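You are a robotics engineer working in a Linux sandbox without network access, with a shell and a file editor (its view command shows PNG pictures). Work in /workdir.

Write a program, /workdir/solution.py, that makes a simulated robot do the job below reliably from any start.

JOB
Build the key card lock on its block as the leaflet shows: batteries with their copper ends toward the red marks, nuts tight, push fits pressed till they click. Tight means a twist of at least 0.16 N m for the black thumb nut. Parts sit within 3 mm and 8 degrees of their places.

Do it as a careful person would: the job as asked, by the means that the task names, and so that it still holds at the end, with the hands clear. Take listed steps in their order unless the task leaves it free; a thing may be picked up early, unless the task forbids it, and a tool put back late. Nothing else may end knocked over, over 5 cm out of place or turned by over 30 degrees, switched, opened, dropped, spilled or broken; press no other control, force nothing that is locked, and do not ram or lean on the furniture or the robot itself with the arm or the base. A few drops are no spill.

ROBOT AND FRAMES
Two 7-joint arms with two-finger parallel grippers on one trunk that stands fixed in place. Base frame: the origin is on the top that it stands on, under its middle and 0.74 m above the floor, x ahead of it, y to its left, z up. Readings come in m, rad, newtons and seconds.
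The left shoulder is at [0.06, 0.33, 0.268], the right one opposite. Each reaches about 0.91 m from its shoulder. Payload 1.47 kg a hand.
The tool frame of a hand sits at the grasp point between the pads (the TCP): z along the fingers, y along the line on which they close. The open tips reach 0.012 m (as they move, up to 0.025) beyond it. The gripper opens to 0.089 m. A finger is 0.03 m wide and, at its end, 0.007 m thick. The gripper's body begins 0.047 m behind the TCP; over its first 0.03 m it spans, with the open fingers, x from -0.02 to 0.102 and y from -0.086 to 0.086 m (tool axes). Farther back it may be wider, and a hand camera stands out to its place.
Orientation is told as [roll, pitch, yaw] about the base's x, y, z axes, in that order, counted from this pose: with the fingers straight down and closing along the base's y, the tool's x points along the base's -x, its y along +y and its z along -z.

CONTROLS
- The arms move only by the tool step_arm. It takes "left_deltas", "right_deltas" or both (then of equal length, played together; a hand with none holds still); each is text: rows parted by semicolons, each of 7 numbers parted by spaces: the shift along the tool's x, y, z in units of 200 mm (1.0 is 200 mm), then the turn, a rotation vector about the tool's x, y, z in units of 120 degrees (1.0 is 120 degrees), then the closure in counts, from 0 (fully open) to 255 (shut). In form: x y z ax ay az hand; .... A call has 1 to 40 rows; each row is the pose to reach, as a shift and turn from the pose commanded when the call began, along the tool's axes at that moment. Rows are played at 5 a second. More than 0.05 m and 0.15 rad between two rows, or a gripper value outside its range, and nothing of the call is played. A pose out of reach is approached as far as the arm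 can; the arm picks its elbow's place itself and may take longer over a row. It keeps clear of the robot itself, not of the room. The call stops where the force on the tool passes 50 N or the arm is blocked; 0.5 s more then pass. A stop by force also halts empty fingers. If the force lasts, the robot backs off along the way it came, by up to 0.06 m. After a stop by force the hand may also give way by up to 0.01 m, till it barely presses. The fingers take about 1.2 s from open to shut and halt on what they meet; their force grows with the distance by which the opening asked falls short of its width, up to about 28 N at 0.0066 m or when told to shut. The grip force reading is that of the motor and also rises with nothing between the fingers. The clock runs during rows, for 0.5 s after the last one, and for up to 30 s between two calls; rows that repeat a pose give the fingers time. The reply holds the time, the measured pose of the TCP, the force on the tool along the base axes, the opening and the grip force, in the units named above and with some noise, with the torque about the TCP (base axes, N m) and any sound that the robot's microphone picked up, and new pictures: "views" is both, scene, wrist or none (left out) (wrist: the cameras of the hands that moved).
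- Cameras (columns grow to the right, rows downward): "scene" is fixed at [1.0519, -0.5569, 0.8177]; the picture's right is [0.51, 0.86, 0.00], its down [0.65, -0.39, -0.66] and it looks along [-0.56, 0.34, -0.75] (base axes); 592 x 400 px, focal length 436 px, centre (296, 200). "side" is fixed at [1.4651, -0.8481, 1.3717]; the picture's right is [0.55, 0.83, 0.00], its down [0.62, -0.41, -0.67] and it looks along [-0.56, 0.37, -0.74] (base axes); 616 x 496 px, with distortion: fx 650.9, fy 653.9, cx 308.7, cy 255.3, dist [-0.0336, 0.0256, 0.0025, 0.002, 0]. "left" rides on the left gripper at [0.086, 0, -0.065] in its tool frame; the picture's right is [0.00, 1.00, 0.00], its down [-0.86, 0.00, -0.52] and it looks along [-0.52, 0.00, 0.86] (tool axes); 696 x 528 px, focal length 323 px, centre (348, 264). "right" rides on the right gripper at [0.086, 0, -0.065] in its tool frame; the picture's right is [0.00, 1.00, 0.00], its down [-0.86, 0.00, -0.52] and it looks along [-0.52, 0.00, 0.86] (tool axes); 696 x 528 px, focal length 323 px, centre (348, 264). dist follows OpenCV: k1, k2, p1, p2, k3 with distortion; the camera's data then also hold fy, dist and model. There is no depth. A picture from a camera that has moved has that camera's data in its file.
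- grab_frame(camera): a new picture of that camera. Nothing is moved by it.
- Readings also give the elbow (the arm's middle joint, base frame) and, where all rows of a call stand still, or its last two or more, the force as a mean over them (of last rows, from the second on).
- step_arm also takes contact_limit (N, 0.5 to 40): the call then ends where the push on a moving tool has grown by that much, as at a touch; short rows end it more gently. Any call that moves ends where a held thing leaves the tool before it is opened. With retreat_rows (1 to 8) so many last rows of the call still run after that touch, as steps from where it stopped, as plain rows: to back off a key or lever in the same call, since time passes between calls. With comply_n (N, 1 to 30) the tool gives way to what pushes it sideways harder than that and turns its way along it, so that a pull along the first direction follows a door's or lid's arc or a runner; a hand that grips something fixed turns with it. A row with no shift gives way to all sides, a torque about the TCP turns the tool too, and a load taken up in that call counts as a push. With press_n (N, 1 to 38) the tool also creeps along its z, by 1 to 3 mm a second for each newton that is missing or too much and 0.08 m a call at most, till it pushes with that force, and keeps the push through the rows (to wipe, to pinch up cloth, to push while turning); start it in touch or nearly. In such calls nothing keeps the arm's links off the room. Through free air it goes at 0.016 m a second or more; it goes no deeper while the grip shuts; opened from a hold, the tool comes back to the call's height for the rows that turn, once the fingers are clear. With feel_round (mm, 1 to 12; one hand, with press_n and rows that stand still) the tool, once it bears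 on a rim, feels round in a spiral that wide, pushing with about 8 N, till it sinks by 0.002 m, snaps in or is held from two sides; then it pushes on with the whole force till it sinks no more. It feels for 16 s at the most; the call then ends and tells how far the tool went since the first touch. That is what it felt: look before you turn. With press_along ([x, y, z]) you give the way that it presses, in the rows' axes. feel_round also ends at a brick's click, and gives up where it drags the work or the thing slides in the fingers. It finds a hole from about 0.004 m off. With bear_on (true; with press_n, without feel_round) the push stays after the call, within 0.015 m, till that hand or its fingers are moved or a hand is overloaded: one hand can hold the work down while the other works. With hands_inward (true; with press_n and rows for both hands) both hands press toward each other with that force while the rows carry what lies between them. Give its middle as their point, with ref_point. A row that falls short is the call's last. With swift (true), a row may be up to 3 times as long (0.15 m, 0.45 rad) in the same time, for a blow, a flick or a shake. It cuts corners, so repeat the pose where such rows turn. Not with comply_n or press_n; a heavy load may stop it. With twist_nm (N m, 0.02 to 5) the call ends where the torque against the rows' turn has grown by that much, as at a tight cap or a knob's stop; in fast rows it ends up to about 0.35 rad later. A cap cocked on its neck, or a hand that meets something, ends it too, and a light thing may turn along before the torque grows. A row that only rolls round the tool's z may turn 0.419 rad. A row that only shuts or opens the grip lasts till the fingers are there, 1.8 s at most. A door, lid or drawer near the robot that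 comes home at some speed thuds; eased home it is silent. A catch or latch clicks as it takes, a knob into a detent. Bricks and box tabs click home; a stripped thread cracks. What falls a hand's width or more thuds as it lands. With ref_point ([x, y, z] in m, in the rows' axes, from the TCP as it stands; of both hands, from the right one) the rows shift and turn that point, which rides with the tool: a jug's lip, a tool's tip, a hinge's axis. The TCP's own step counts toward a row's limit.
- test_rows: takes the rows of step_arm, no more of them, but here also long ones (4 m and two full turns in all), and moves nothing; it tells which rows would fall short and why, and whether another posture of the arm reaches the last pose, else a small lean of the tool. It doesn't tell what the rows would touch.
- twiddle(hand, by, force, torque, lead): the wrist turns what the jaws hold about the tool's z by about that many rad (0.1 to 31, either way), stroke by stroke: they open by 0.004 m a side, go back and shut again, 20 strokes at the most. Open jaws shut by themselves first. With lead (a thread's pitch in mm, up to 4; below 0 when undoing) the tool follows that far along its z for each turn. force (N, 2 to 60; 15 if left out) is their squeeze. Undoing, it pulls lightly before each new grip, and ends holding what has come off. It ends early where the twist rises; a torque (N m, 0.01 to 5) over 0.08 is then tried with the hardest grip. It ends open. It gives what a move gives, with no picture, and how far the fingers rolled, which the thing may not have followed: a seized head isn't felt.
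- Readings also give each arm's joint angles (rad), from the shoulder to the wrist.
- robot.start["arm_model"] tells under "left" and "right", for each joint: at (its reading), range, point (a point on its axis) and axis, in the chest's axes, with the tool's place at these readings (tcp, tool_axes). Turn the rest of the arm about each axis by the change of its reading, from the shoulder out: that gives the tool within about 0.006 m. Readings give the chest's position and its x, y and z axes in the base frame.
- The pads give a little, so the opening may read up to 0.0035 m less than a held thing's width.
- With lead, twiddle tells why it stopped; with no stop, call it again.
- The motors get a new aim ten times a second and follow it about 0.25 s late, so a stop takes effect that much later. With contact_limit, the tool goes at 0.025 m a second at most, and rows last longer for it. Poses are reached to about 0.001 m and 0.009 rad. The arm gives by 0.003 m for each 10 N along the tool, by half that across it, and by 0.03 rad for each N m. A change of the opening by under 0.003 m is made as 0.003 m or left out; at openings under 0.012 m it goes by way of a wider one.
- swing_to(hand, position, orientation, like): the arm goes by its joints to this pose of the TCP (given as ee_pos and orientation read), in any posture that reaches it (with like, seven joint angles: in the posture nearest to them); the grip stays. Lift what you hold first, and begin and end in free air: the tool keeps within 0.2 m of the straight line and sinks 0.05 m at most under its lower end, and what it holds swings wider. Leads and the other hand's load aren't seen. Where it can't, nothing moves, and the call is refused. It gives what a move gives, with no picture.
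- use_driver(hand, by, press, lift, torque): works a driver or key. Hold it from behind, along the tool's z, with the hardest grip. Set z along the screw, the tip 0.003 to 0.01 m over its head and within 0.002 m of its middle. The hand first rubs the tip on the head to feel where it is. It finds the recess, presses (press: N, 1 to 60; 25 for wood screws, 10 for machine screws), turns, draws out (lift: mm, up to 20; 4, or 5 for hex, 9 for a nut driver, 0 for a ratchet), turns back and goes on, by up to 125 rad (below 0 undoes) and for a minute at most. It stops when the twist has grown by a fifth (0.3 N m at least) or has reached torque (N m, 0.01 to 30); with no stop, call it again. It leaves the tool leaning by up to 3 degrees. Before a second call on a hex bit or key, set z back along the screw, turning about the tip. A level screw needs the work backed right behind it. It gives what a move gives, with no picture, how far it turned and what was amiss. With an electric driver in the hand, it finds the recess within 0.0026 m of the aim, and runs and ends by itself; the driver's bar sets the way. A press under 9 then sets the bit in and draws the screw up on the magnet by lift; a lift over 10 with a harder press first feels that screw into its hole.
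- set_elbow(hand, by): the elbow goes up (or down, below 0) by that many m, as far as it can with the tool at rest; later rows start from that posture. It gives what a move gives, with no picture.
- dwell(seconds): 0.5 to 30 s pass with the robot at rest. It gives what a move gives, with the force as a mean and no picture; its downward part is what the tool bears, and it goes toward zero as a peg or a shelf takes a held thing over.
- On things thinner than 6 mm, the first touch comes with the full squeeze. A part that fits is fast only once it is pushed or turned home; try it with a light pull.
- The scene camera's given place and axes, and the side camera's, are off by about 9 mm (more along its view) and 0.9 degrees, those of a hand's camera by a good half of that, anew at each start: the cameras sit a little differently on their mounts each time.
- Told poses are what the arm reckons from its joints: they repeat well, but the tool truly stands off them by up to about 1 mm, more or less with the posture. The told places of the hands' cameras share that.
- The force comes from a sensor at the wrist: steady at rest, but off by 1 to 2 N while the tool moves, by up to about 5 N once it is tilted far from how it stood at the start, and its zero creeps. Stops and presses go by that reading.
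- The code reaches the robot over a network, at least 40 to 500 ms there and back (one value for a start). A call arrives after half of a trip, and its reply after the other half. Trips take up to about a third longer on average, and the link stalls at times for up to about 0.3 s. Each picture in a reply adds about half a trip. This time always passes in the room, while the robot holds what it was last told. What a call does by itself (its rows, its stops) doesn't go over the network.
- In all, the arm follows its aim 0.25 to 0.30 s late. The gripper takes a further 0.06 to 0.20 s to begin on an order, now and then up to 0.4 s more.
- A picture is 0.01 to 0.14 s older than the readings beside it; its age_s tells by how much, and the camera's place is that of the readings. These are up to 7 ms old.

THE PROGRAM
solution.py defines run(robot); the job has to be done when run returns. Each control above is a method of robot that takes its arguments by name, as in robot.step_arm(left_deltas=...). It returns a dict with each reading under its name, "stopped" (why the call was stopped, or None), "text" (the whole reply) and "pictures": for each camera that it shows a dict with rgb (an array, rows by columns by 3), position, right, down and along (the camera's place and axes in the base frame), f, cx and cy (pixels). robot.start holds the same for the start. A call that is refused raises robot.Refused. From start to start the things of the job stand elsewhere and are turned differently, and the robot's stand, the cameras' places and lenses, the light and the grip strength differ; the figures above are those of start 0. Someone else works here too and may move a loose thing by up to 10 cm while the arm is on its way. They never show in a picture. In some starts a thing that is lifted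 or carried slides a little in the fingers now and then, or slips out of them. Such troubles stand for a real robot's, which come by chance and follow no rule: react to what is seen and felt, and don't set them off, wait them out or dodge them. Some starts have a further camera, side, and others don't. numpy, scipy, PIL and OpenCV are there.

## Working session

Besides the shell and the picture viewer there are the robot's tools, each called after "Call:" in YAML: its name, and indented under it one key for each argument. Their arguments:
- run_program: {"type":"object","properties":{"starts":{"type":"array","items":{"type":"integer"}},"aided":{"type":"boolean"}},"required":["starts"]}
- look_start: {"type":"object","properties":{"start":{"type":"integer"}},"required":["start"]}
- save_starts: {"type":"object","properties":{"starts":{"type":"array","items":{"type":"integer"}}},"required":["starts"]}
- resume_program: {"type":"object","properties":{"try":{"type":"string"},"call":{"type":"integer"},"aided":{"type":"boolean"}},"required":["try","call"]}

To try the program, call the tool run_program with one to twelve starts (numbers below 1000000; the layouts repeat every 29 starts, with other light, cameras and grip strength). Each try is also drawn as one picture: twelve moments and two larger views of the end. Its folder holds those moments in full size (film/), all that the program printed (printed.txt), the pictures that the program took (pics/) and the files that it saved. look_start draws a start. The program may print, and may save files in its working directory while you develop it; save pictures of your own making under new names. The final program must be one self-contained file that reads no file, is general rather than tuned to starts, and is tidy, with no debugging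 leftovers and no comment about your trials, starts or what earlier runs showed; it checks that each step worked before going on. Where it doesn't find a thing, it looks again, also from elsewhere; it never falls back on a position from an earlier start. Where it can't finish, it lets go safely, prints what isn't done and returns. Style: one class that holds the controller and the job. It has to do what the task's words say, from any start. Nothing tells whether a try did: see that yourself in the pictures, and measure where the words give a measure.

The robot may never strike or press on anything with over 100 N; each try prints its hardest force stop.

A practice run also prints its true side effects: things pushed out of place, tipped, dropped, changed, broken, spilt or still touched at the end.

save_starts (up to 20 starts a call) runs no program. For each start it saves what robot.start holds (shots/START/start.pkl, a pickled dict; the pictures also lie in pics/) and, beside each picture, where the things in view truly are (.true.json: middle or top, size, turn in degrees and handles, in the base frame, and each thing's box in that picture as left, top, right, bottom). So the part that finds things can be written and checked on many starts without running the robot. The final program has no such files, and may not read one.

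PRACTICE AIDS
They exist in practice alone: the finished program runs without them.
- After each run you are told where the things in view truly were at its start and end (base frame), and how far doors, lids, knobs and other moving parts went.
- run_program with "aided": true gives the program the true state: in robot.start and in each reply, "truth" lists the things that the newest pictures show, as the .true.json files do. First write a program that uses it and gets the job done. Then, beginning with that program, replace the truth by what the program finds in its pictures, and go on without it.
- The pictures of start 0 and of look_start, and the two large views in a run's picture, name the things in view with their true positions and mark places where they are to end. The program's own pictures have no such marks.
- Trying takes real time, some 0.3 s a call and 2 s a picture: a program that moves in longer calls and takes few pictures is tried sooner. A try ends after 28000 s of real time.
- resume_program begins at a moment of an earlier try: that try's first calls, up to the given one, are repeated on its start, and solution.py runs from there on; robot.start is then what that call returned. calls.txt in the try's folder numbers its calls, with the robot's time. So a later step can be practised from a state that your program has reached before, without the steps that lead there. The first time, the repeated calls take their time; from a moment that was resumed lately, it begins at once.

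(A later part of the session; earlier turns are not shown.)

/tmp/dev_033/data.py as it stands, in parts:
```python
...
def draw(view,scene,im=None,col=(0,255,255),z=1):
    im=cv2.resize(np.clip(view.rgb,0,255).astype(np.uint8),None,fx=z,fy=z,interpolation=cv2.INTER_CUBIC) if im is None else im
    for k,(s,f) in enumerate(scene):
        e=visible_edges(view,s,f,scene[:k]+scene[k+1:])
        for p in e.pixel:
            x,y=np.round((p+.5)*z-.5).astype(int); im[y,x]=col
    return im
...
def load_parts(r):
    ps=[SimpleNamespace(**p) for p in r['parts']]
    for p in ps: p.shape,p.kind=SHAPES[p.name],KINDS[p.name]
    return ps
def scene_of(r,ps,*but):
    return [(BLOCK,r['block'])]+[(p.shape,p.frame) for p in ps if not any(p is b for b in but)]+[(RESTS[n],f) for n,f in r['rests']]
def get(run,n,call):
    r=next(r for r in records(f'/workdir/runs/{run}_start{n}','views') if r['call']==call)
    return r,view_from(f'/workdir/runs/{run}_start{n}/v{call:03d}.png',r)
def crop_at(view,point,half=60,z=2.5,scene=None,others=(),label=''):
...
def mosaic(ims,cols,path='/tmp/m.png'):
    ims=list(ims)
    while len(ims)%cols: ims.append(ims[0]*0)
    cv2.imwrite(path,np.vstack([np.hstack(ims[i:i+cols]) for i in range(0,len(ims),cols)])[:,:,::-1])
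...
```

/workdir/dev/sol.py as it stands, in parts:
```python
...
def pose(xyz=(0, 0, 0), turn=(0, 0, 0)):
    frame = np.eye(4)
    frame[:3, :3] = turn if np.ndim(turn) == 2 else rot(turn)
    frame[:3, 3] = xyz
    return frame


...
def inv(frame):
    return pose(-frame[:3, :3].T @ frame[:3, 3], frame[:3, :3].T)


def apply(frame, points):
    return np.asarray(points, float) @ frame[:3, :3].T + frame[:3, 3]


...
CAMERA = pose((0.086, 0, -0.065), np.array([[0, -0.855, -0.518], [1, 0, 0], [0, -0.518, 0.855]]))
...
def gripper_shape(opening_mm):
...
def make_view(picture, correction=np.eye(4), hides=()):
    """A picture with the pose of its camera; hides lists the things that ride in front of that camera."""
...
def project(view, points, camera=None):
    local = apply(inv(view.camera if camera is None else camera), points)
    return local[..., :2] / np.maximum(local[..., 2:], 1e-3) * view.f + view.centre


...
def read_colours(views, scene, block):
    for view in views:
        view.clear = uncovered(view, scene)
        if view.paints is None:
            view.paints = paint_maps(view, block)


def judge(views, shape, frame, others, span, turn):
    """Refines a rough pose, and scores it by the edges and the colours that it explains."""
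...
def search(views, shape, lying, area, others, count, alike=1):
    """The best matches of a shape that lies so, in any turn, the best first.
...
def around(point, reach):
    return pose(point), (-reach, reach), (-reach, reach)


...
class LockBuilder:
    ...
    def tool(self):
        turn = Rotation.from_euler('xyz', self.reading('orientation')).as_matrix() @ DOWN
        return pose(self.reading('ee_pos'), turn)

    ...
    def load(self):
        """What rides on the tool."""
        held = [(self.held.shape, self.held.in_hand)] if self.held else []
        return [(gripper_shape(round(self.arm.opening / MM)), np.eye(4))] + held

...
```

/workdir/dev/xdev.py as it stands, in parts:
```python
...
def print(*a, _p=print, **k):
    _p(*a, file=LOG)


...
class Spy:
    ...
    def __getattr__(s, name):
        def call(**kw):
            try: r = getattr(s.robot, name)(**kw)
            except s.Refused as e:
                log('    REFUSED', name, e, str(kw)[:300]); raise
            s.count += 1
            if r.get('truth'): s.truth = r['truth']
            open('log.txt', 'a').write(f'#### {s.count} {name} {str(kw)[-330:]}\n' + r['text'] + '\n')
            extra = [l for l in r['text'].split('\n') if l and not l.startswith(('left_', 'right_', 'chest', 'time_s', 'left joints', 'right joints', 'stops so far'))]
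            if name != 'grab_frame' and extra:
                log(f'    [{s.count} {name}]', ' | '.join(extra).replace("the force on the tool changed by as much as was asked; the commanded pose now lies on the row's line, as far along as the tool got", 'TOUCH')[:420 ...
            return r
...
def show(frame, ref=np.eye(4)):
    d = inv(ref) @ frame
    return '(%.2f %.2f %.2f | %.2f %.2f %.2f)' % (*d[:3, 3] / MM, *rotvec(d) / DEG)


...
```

```bash
cd /workdir && cat > dev/lc.sh <<'E'
# lc.sh RUN START calls...: compact replies of these calls
r=$1; n=$2; shift; shift; for c in "$@"; do awk "/^#### $c /{f=1;print substr(\$0,1,22) substr(\$0,length(\$0)-95);next} /^####/{f=0} f" /workdir/runs/${r}_start$n/log.txt | grep -v -e elbow -e chest -e "joint" -e "stops so" -e time_s -e "^${H:-ZZ}" | cut -c1-130 | sed -E 's/(left|right)_//' | tr '\n' ' '; echo; done
E
H=right sh dev/lc.sh 035 252 239 240 241 242 243 244 347 348 349 350 351 352 353; echo; H=left sh dev/lc.sh 035 230 491 492 493 494; echo;  H=left sh dev/lc.sh 035 252 599 601 602
```

```text
#### 239 grab_frame {'#### 239 grab_frame {'camera': 'left'} taken 
#### 240 step_arm {'le.004991 -0.001790 -0.006363 164; 0.001675 -0.001523 -0.001839 0.004991 -0.001790 -0.006363 164'} ee_pos: [0.4629, 0.0428, 0.081] orientation: [0.005, 0.913, -0.028] force: [0.3, -0.1, 1.7] moment: [0.01, -0.16, -0.01] gripper_width: 0.032 grip_force: 0.0 
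#### 241 step_arm {'le 0.000881 164; -0.168977 -0.002103 0.130426 0.000052 0.000785 0.000881 164', 'contact_limit': 6} ee_pos: [0.4624, 0.042, 0.0438] orientation: [0.005, 0.913, -0.028] force: [-0.1, -0.1, 1.1] moment: [0.01, -0.14, -0.01] gripper_width: 0.032 grip_force: 0.1 stopped in row 3 (left hand): the force on the tool changed by as much as was asked; the commanded pose now lies on the row's line 
#### 242 grab_frame {'#### 242 grab_frame {'camera': 'scene'} taken 
#### 243 grab_frame {'#### 243 grab_frame {'camera': 'left'} taken 
#### 244 step_arm {'le0000 0.000000 0.000000 0.000000 146; 0.000000 0.000000 0.000000 0.000000 0.000000 0.000000 146'} ee_pos: [0.4624, 0.0419, 0.0439] orientation: [0.003, 0.913, -0.028] force: [0.2, -0.2, 1.0] mean force: [0.24, -0.17, 1.17] moment: [0.02, -0.11, -0.02] gripper_width: 0.0378 grip_force: 0.0 
#### 347 grab_frame {'#### 347 grab_frame {'camera': 'left'} taken 
#### 348 step_arm {'le6 -0.010429 0.000164 0.003606 164; 0.000388 -0.003166 0.004726 -0.010429 0.000164 0.003606 164'} ee_pos: [0.4622, 0.0421, 0.0818] orientation: [0.009, 0.918, -0.056] force: [0.2, -0.3, 1.6] moment: [0.01, -0.18, -0.03] gripper_width: 0.032 grip_force: 0.1 
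#### 349 step_arm {'le0.001509 164; -0.171959 -0.001496 0.129823 0.000176 -0.000413 0.001509 164', 'contact_limit': 6} ee_pos: [0.4631, 0.0404, 0.0409] orientation: [0.007, 0.902, -0.056] force: [-0.3, -0.9, 3.9] moment: [0.09, -0.46, -0.07] gripper_width: 0.032 grip_force: 0.0 stopped in row 3 (left hand): the force on the tool changed by as much as was asked; the commanded pose now lies on the row's line 
#### 350 grab_frame {'#### 350 grab_frame {'camera': 'scene'} taken 
#### 351 grab_frame {'#### 351 grab_frame {'camera': 'left'} taken 
#### 352 step_arm {'le0000 0.000000 0.000000 0.000000 146; 0.000000 0.000000 0.000000 0.000000 0.000000 0.000000 146'} ee_pos: [0.4628, 0.0414, 0.0405] orientation: [0.007, 0.906, -0.054] force: [0.1, -0.5, 1.2] mean force: [-1.42, -0.11, 3.24] moment: [0.05, -0.12, -0.04] gripper_width: 0.0378 grip_force: 0.1 stopped in row 3 (left hand): the force on the tool passed its limit at 50 N (the readings are from after the stop); the commanded 
#### 353 step_arm {'le111 0.000000 0.000000 0.000000 146; 0.098381 0.000000 -0.077111 0.000000 0.000000 0.000000 146'} ee_pos: [0.463, 0.0415, 0.066] orientation: [0.005, 0.909, -0.056] force: [0.1, -0.3, 0.9] moment: [0.03, -0.1, -0.03] gripper_width: 0.0378 grip_force: 0.1 

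#### 491 grab_frame {'#### 491 grab_frame {'camera': 'right'} taken 
#### 492 step_arm {'ri.000541 -0.000231 -0.001616 130; -0.006869 0.002430 -0.003554 0.000541 -0.000231 -0.001616 130'} ee_pos: [0.6095, -0.2633, 0.0807] orientation: [0.005, 0.745, 1.644] force: [-0.1, -2.2, -0.6] moment: [0.19, 0.0, 0.02] gripper_width: 0.044 grip_force: 0.1 
#### 493 step_arm {'ri1 0.000770 130; -0.140100 0.000331 0.151761 0.000483 0.000361 0.000770 130', 'contact_limit': 6} ee_pos: [0.6091, -0.2628, 0.0591] orientation: [0.003, 0.74, 1.644] force: [-0.8, -2.1, 1.0] moment: [0.35, -0.05, 0.11] gripper_width: 0.044 grip_force: 0.0 stopped in row 2 (right hand): the force on the tool changed by as much as was asked; the commanded pose now lies on the row's lin 
#### 494 grab_frame {'#### 494 grab_frame {'camera': 'scene'} taken 

#### 599 step_arm {'ri-0.000336 180; 0.001273 0.000286 0.217966 -0.000003 0.000163 -0.000336 180', 'contact_limit': 6} ee_pos: [0.6219, 0.0089, 0.0362] orientation: [0.0, -0.009, 2.906] force: [0.6, 0.4, 0.3] moment: [-0.07, 0.07, -0.02] gripper_width: 0.0257 grip_force: 0.0 
#### 601 step_arm {'ri0000 0.000000 0.000000 0.000000 255; 0.000000 0.000000 0.000000 0.000000 0.000000 0.000000 255'} ee_pos: [0.6219, 0.0088, 0.0363] orientation: [0.0, -0.009, 2.906] force: [0.6, 0.4, 0.3] mean force: [0.51, 0.44, 0.3] moment: [-0.09, 0.08, -0.01] gripper_width: 0.0113 grip_force: 28.1 
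#### 602 grab_frame {'#### 602 grab_frame {'camera': 'scene'} taken 
```

```bash
cd /workdir && ls runs/035_start252/pics | head -8; ls runs/035_start252/pics | grep scene.png | tr '\n' ' '; ls runs/035_start230/pics | grep scene.png | tr '\n' ' '; ls runs/035_start252/film; cat dev/data.py
```

```text
000_left.json
000_left.png
000_right.json
000_right.png
000_scene.json
000_scene.png
000_side.json
000_side.png
000_scene.png 006_scene.png 056_scene.png 071_scene.png 1043_scene.png 138_scene.png 198_scene.png 272_scene.png 327_scene.png 386_scene.png 445_scene.png 512_scene.png 562_scene.png 580_scene.png 646_scene.png 768_scene.png 889_scene.png 989_scene.png 000_scene.png 006_scene.png 055_scene.png 099_scene.png 163_scene.png 227_scene.png 326_scene.png 434_scene.png 494_scene.png 541_scene.png 592_scene.png 671_scene.png 722_scene.png 768_scene.png 818_scene.png 864_scene.png 00_0s.png
01_49s.png
02_120s.png
03_215s.png
04_331s.png
05_487s.png
06_738s.png
07_868s.png
08_1026s.png
09_1260s.png
10_1472s.png
11_1655s.png
import sys,os,json,glob,pickle,time
os.chdir('/tmp')
exec(open('/workdir/dev/sol.py').read()+open('/workdir/dev/xdev.py').read())
LOG=sys.stdout
fit=plain_fit
def records(run,name='fits'):
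    f=open(run+f'/{name}.pkl','rb'); R=[]
    while True:
        try: R.append(pickle.load(f))
        except EOFError: return R
def view_from(png,r):
    return SimpleNamespace(rgb=cv2.imread(png)[:,:,::-1].astype(np.float32),f=r['f'],centre=r['centre'],told=r['told'],camera=r['camera'],blur=None,paints=None,hides=[(gripper_shape(round(r['width']/MM)),r['tool'])])
# kit layout in the block frame as measured on start 0
KIT=[('holder',-285.5,-154.8,4),('battery',-245.3,-28.8,180),('battery',-245.8,-83.4,0),('battery',-330.5,-28,0),('battery',-330.7,-83.2,180),('reader',-139.5,-200.2,0),('motor',-60.3,-200.4,70),
 ('follower',244.6,-30.4,-20),('spindle',244.5,-115.5,0),('cover',-0.5,-117,0),('nut',24.6,-199.8,0),('nut',86.6,-200.1,0),('turn',154.5,-200.1,30),('lever',320.3,-35.5,0)]
def kit(block): return [(n,block@flat(x*MM,y*MM,0,a*DEG)) for n,x,y,a in KIT]
def survey(n,run='018'):
    out=[]
    for k in ('s0','s1','s2'):
        r=pickle.load(open(f'/workdir/runs/{run}_start{n}/k_{k}.pkl','rb')); out.append(view_from(f'/workdir/runs/{run}_start{n}/k_{k}.png',r))
    return out,r['block']
STARTS=[2,5,9,10,13,17,20,22,24,26]
def draw(view,scene,im=None,col=(0,255,255),z=1):
    im=cv2.resize(np.clip(view.rgb,0,255).astype(np.uint8),None,fx=z,fy=z,interpolation=cv2.INTER_CUBIC) if im is None else im
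    for k,(s,f) in enumerate(scene):
        e=visible_edges(view,s,f,scene[:k]+scene[k+1:])
        for p in e.pixel:
            x,y=np.round((p+.5)*z-.5).astype(int); im[y,x]=col
    return im
def all_views(n,run='018'):
    """calibration + survey views, recalibrated together"""
    p=f'/tmp/av_{run}_{n}.pkl'
    if os.path.exists(p): return pickle.load(open(p,'rb'))
    d=f'/workdir/runs/{run}_start{n}'
    views,B=survey(n,run); scene=[(SHAPES[a],f) for a,f in kit(B)]
    cal=[view_from(f"{d}/v{r['call']:03d}.png",r) for r in records(d) if r['who']=='calibrate_camera']
    C=inv(views[0].told)@views[0].camera
    for v in cal: v.camera=v.told@C
    m=[fit([v],BLOCK,seek(v,BLOCK,B,scene,.008,DEG),scene,FREE).matched[0] for v in cal+views]
    C2,B2=calibrate(m,B)
    for v in cal+views: v.camera=v.told@C2
    print(n,'old',show(C),show(B),'\n   new',show(C2),show(B2))
    print('   ',*[show(fit([v],BLOCK,B2,scene).frame,B2).replace(' 0.00 | ',' ').replace('-0.00 ','').replace('0.00 ','') for v in cal+views])
    pickle.dump((cal+views,B2),open(p,'wb')); return cal+views,B2
def eight_views(n):
    views,B=all_views(n); r=pickle.load(open(f'/workdir/runs/018_start{n}/k_block.pkl','rb')); v=view_from(f'/workdir/runs/018_start{n}/k_block.png',r)
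    v.camera=v.told@inv(views[0].told)@views[0].camera
    for w in views: w.blur=None; w.paints=None
    return views+[v],B
def load_parts(r):
    ps=[SimpleNamespace(**p) for p in r['parts']]
    for p in ps: p.shape,p.kind=SHAPES[p.name],KINDS[p.name]
    return ps
def scene_of(r,ps,*but):
    return [(BLOCK,r['block'])]+[(p.shape,p.frame) for p in ps if not any(p is b for b in but)]+[(RESTS[n],f) for n,f in r['rests']]
def get(run,n,call):
    r=next(r for r in records(f'/workdir/runs/{run}_start{n}','views') if r['call']==call)
    return r,view_from(f'/workdir/runs/{run}_start{n}/v{call:03d}.png',r)
def crop_at(view,point,half=60,z=2.5,scene=None,others=(),label=''):
    c=project(view,np.asarray(point)).round().astype(int)
    im=cv2.copyMakeBorder(np.clip(view.rgb,0,255).astype(np.uint8),400,400,400,400,cv2.BORDER_CONSTANT)
    c=np.clip(c,-300,[990,820]); x0,y0=c-half
    im=cv2.resize(im[y0+400:y0+400+2*half,x0+400:x0+400+2*half],None,fx=z,fy=z,interpolation=cv2.INTER_CUBIC)
    for k,(s,f) in enumerate(scene or []):
        e=visible_edges(view,s,f,list(others))
        for p in e.pixel:
            x,y=np.round((p-(x0,y0)+.5)*z-.5).astype(int)
            if 0<=x<im.shape[1] and 0<=y<im.shape[0]: im[y,x]=[(0,255,255),(255,0,255),(255,255,0)][k%3]
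    cv2.putText(im,label,(3,14),0,.45,(0,255,0),1); return im
def mosaic(ims,cols,path='/tmp/m.png'):
    ims=list(ims)
    while len(ims)%cols: ims.append(ims[0]*0)
    cv2.imwrite(path,np.vstack([np.hstack(ims[i:i+cols]) for i in range(0,len(ims),cols)])[:,:,::-1])
import inspect
def dimfit(fn,free,groups,windows=(3,2,1.2,1),posefree=(0,1,5),prior=0.3,shift=8.0,**dims):
    """groups: [frame, [(view, others)...]]; each view also gets a small free shift"""
    d={k:v.default for k,v in inspect.signature(fn).parameters.items()}; d.update(dims); nf=len(free); npf=len(posefree)
    for within in windows:
        sh=make_shape(fn(**d)); alt=[make_shape(fn(**{**d,k:d[k]+0.05}),50*MM) for k in free]
        H=np.eye(nf)*prior; g=np.zeros(nf); back=[]; allr=[]
        for G in groups:
            rows=[]
            for i,(v,o) in enumerate(G[1]):
                e=visible_edges(v,sh,G[0],o,most=500)
                if len(e.points)<12: continue
                match_edges(e,within)
                pts,_,own=edge_points(sh,apply(inv(G[0]),v.camera[:3,3]))
                from scipy.spatial import cKDTree
                own=own[cKDTree(pts).query(e.points)[1]]; nrm=(e.points-sh.mid[own])/sh.half[own]
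                r0=misses(e,G[0]); P=e.points; J=[]
                for a in alt:
                    e.points=a.mid[own]+nrm*a.half[own]; J.append((misses(e,G[0])-r0)/0.05)
                e.points=P
                for k in posefree:
                    t=np.zeros(6); t[k]=1e-5; J.append((misses(e,G[0]@pose(t[:3],t[3:]))-r0)/0.01)
                S=np.array([(misses(e,G[0],pose(u*1e-5)@v.camera)-r0)/0.01 for u in np.eye(3)]).T
                w=e.weight*e.trust; w=w/(1+(r0/(0.6*within))**2)*60/(60+w.sum()); J=np.array(J).T
                A=np.c_[J,r0]; M=A.T@(A*w[:,None]); B=A.T@(S*w[:,None])
                rows.append(M-B@np.linalg.solve(S.T@(S*w[:,None])+shift*np.eye(3),B.T)); allr+=list(np.abs(r0[e.trust>.3]))
            if not rows: back.append(None); continue
            M=sum(rows); Pp=M[nf:-1,nf:-1]+1e-3*np.eye(npf); K=np.linalg.solve(Pp,M[nf:-1])
            H+=M[:nf,:nf]-M[:nf,nf:-1]@K[:,:nf]; g+=M[:nf,-1]-M[:nf,nf:-1]@K[:,-1]; back.append(K)
        x=-np.linalg.solve(H,g)
        for k,dx in zip(free,x): d[k]+=dx
        for G,K in zip(groups,back):
            if K is not None:
                t=np.zeros(6); t[list(posefree)]=-(K[:,:nf]@x+K[:,-1])*MM; G[0]=G[0]@pose(t[:3],t[3:])
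    print(fn.__name__,'med %.2f'%np.median(allr),', '.join('%s=%.2f(%.2f)'%(k,d[k],s) for k,s in zip(free,np.sqrt(np.diag(np.linalg.inv(H))))))
    return d
def sees(r,point,far=0.26,low=400):
    l=apply(inv(r['camera']),point); px=l[:2]/max(l[2],1e-3)*r['f']+r['centre']
    return r['block'] is not None and r['who']!='calibrate_camera' and np.linalg.norm(l)<far and 30<px[0]<666 and 30<px[1]<low
def vw(run,n,r):
    v=view_from(f"/workdir/runs/{run}_start{n}/v{r['call']:03d}.png",r); return v
def pick(xs,k): return [xs[i] for i in np.unique(np.linspace(0,len(xs)-1,k).round().astype(int))] if xs else []
```

```bash
cd /workdir && cat > /tmp/g.py <<'E'
exec(open('/workdir/dev/data.py').read())
rows=[]
for d in glob.glob('/workdir/runs/03[0-5]_start*'):
    if not os.path.exists(d+'/views.pkl'): continue
    for f in glob.glob(d+'/pics/*_scene.json'):
        k=int(f.split('/')[-1].split('_')[0]); js=json.load(open(f))
        for h in ('left','right'):
            g=d+'/pics/%03d_%s.json'%(k+1,h)
            if k>10 and os.path.exists(g):
                c=json.load(open(g)); cam=pose(c['position'],np.array([c['right'],c['down'],c['along']]).T); tool=cam@inv(CAMERA)
                v=apply(tool,(0,0,-0.1))-js['position']; dist=np.linalg.norm(v)
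                rows.append((abs(v@tool[:3,1])/dist,abs(v@tool[:3,0])/dist,dist,f,tool))
print(len(rows)); ims=[]
for key in (0,1):
  for r in sorted(rows,key=lambda r:-r[key]+0.5*r[2])[:[8,4][key]:2]:
    js=json.load(open(r[3])); js['rgb']=cv2.imread(r[3][:-4]+'png')[:,:,::-1]; v=make_view(js); print(r[:4])
    im=crop_at(v,apply(r[4],(0.01,0,-0.11)),90,2.6)
    c=project(v,apply(r[4],(0.01,0,-0.11))).round()
    for p in project(v,apply(r[4],gripper_shape(30).points)):
        x,y=np.round((p-c+90.5)*2.6-.5).astype(int)
        if 0<=x<im.shape[1] and 0<=y<im.shape[0]: im[y,x]=(255,0,0)
    ims.append(im)
mosaic(ims,3)
E
python3 /tmp/g.py
```

```text
377
(np.float64(0.8849052185896329), np.float64(0.2614474081589694), np.float64(0.6912772376567343), '/workdir/runs/033_start180/pics/386_scene.json')
(np.float64(0.8847628784736429), np.float64(0.3152838734263081), np.float64(0.8409809856374597), '/workdir/runs/034_start195/pics/962_scene.json')
(np.float64(0.8609847638694991), np.float64(0.012253216123736477), np.float64(0.8528703496548986), '/workdir/runs/031_start176/pics/431_scene.json')
(np.float64(0.8262707578617661), np.float64(0.5512030508496905), np.float64(0.7966537836640402), '/workdir/runs/031_start176/pics/704_scene.json')
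(np.float64(0.07874477355800044), np.float64(0.9869605297578533), np.float64(0.8200792611710919), '/workdir/runs/035_start227/pics/767_scene.json')
(np.float64(0.2633788281930923), np.float64(0.9642666644103176), np.float64(0.8103419362589357), '/workdir/runs/034_start195/pics/683_scene.json')
```

View /tmp/m.png

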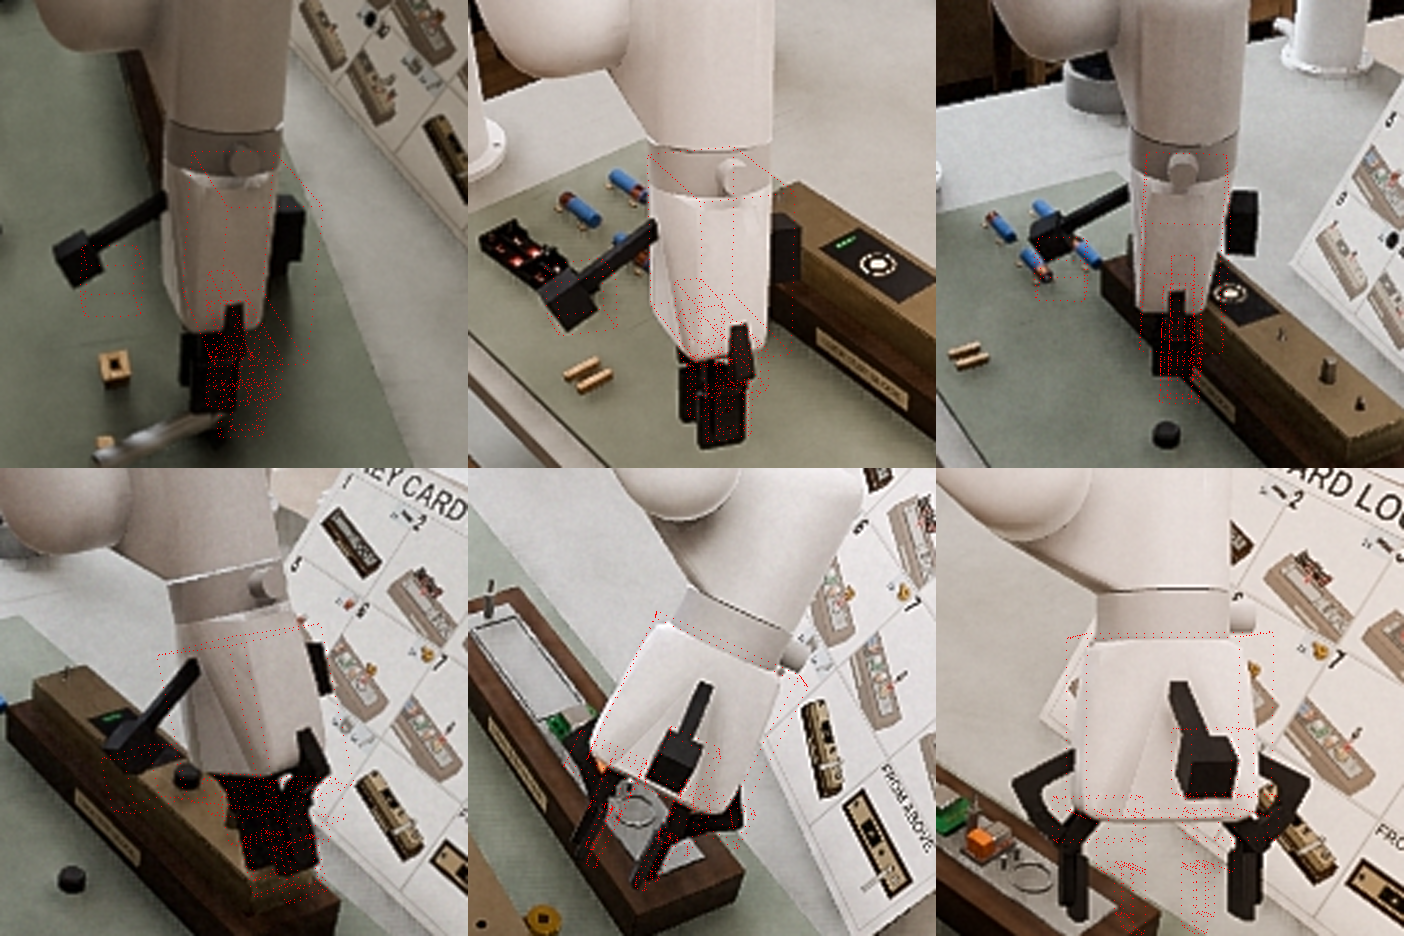

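```bash
cd /workdir; python3 - <<'E'
s=open('/tmp/g.py').read()
s=s.replace("abs(v@tool[:3,0])/dist","(v@tool[:3,0])/dist").replace("for key in (0,1):","for key in (1,):").replace("[:[8,4][key]:2]","[:6:2]").replace("in project(v,apply(r[4],gripper_shape(30).points))","in []")
exec(s)
E
```

```text
377
(np.float64(0.021125574141037728), np.float64(0.9335117368494249), np.float64(0.7460894311072076), '/workdir/runs/033_start201/pics/250_scene.json')
(np.float64(0.08341896222388792), np.float64(0.9938683024328202), np.float64(0.9272581305831653), '/workdir/runs/031_start174/pics/187_scene.json')
(np.float64(0.27817129966417964), np.float64(0.9352417733914633), np.float64(0.8716587471272224), '/workdir/runs/035_start230/pics/592_scene.json')
```

View /tmp/m.png

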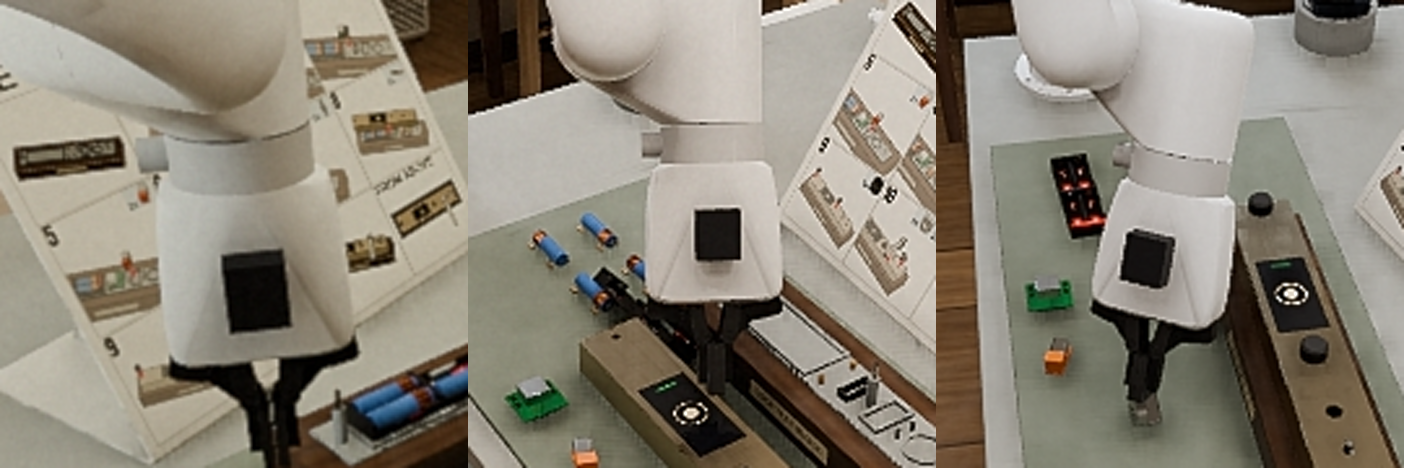

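```bash
cd /workdir && for f in runs/0[23][0-9]_*/dev.txt; do awk '/^PLAN [a-z]* (left|right)/{p=$2; l=$7} /taken w/&&p=="spindle"{split(l,a,"/"); if (a[1]-a[2]>2||a[2]-a[1]>2) printf "%s:%s ",l,$3}' $f; done; echo; H=left sh dev/lc.sh 035 252 720 838 936 | grep -o "gripper_width: [0-9.]*"; cat > /tmp/c.py <<'E'
exec(open('/workdir/dev/data.py').read())
ims=[]
for n,c in ((227,274),(228,446),(231,480),(228,237)):
    r,v=get('035',n,c); ps=load_parts(r)
    ims.append(draw(v,[(p.shape,p.frame) for p in ps if p.name=='cover']))
    if r['who']=='confirm':
        p=[p for p in ps if p.name=='cover'][0]; o=scene_of(r,ps,p); read_colours([v],o,r['block'])
        for span in (0.001,0.004):
            m=judge([v],p.shape,p.frame,o,span,26*span); print(n,span,m.share,m.score,show(m.frame,p.frame))
        for m in search([v],p.shape,p.frame,around(apply(p.frame,p.shape.centre),0.11),o,3,np.inf): print('  s',m.share,m.score,show(m.frame,p.frame))
mosaic(ims,2)
E
python3 /tmp/c.py
```

```text
19/8:8.0 30/45:50.7 38/53:16.8 30/60:8.4 30/60:8.1 30/60:8.0 30/60:16.4 30/60:16.4 30/60:16.4 30/60:16.4 15/75:8.0 15/75:50.8 16/75:8.4 
gripper_width: 0.0889
gripper_width: 0.0889
gripper_width: 0.0889
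227 0.001 0.5980611639936638 0.7686661367081487 (-0.17 0.04 -0.00 | -0.00 -0.00 0.08)
227 0.004 0.5980221950365368 0.7688576910891394 (-0.17 0.04 -0.00 | -0.00 -0.00 0.08)
  s 0.9641821527555268 1.3502709850586885 (-85.66 -128.79 -0.99 | 0.01 0.01 -1.83)
228 0.001 0.3973684648830681 0.621101892237735 (-0.05 0.17 -0.00 | 0.00 0.00 -0.08)
228 0.004 0.4272620015482925 0.6249575054926725 (3.58 -0.00 0.01 | -0.00 -0.00 0.03)
  s 0.8979476168470101 1.2729581954701006 (-76.35 -135.39 -0.15 | 0.00 0.00 -1.98)
```

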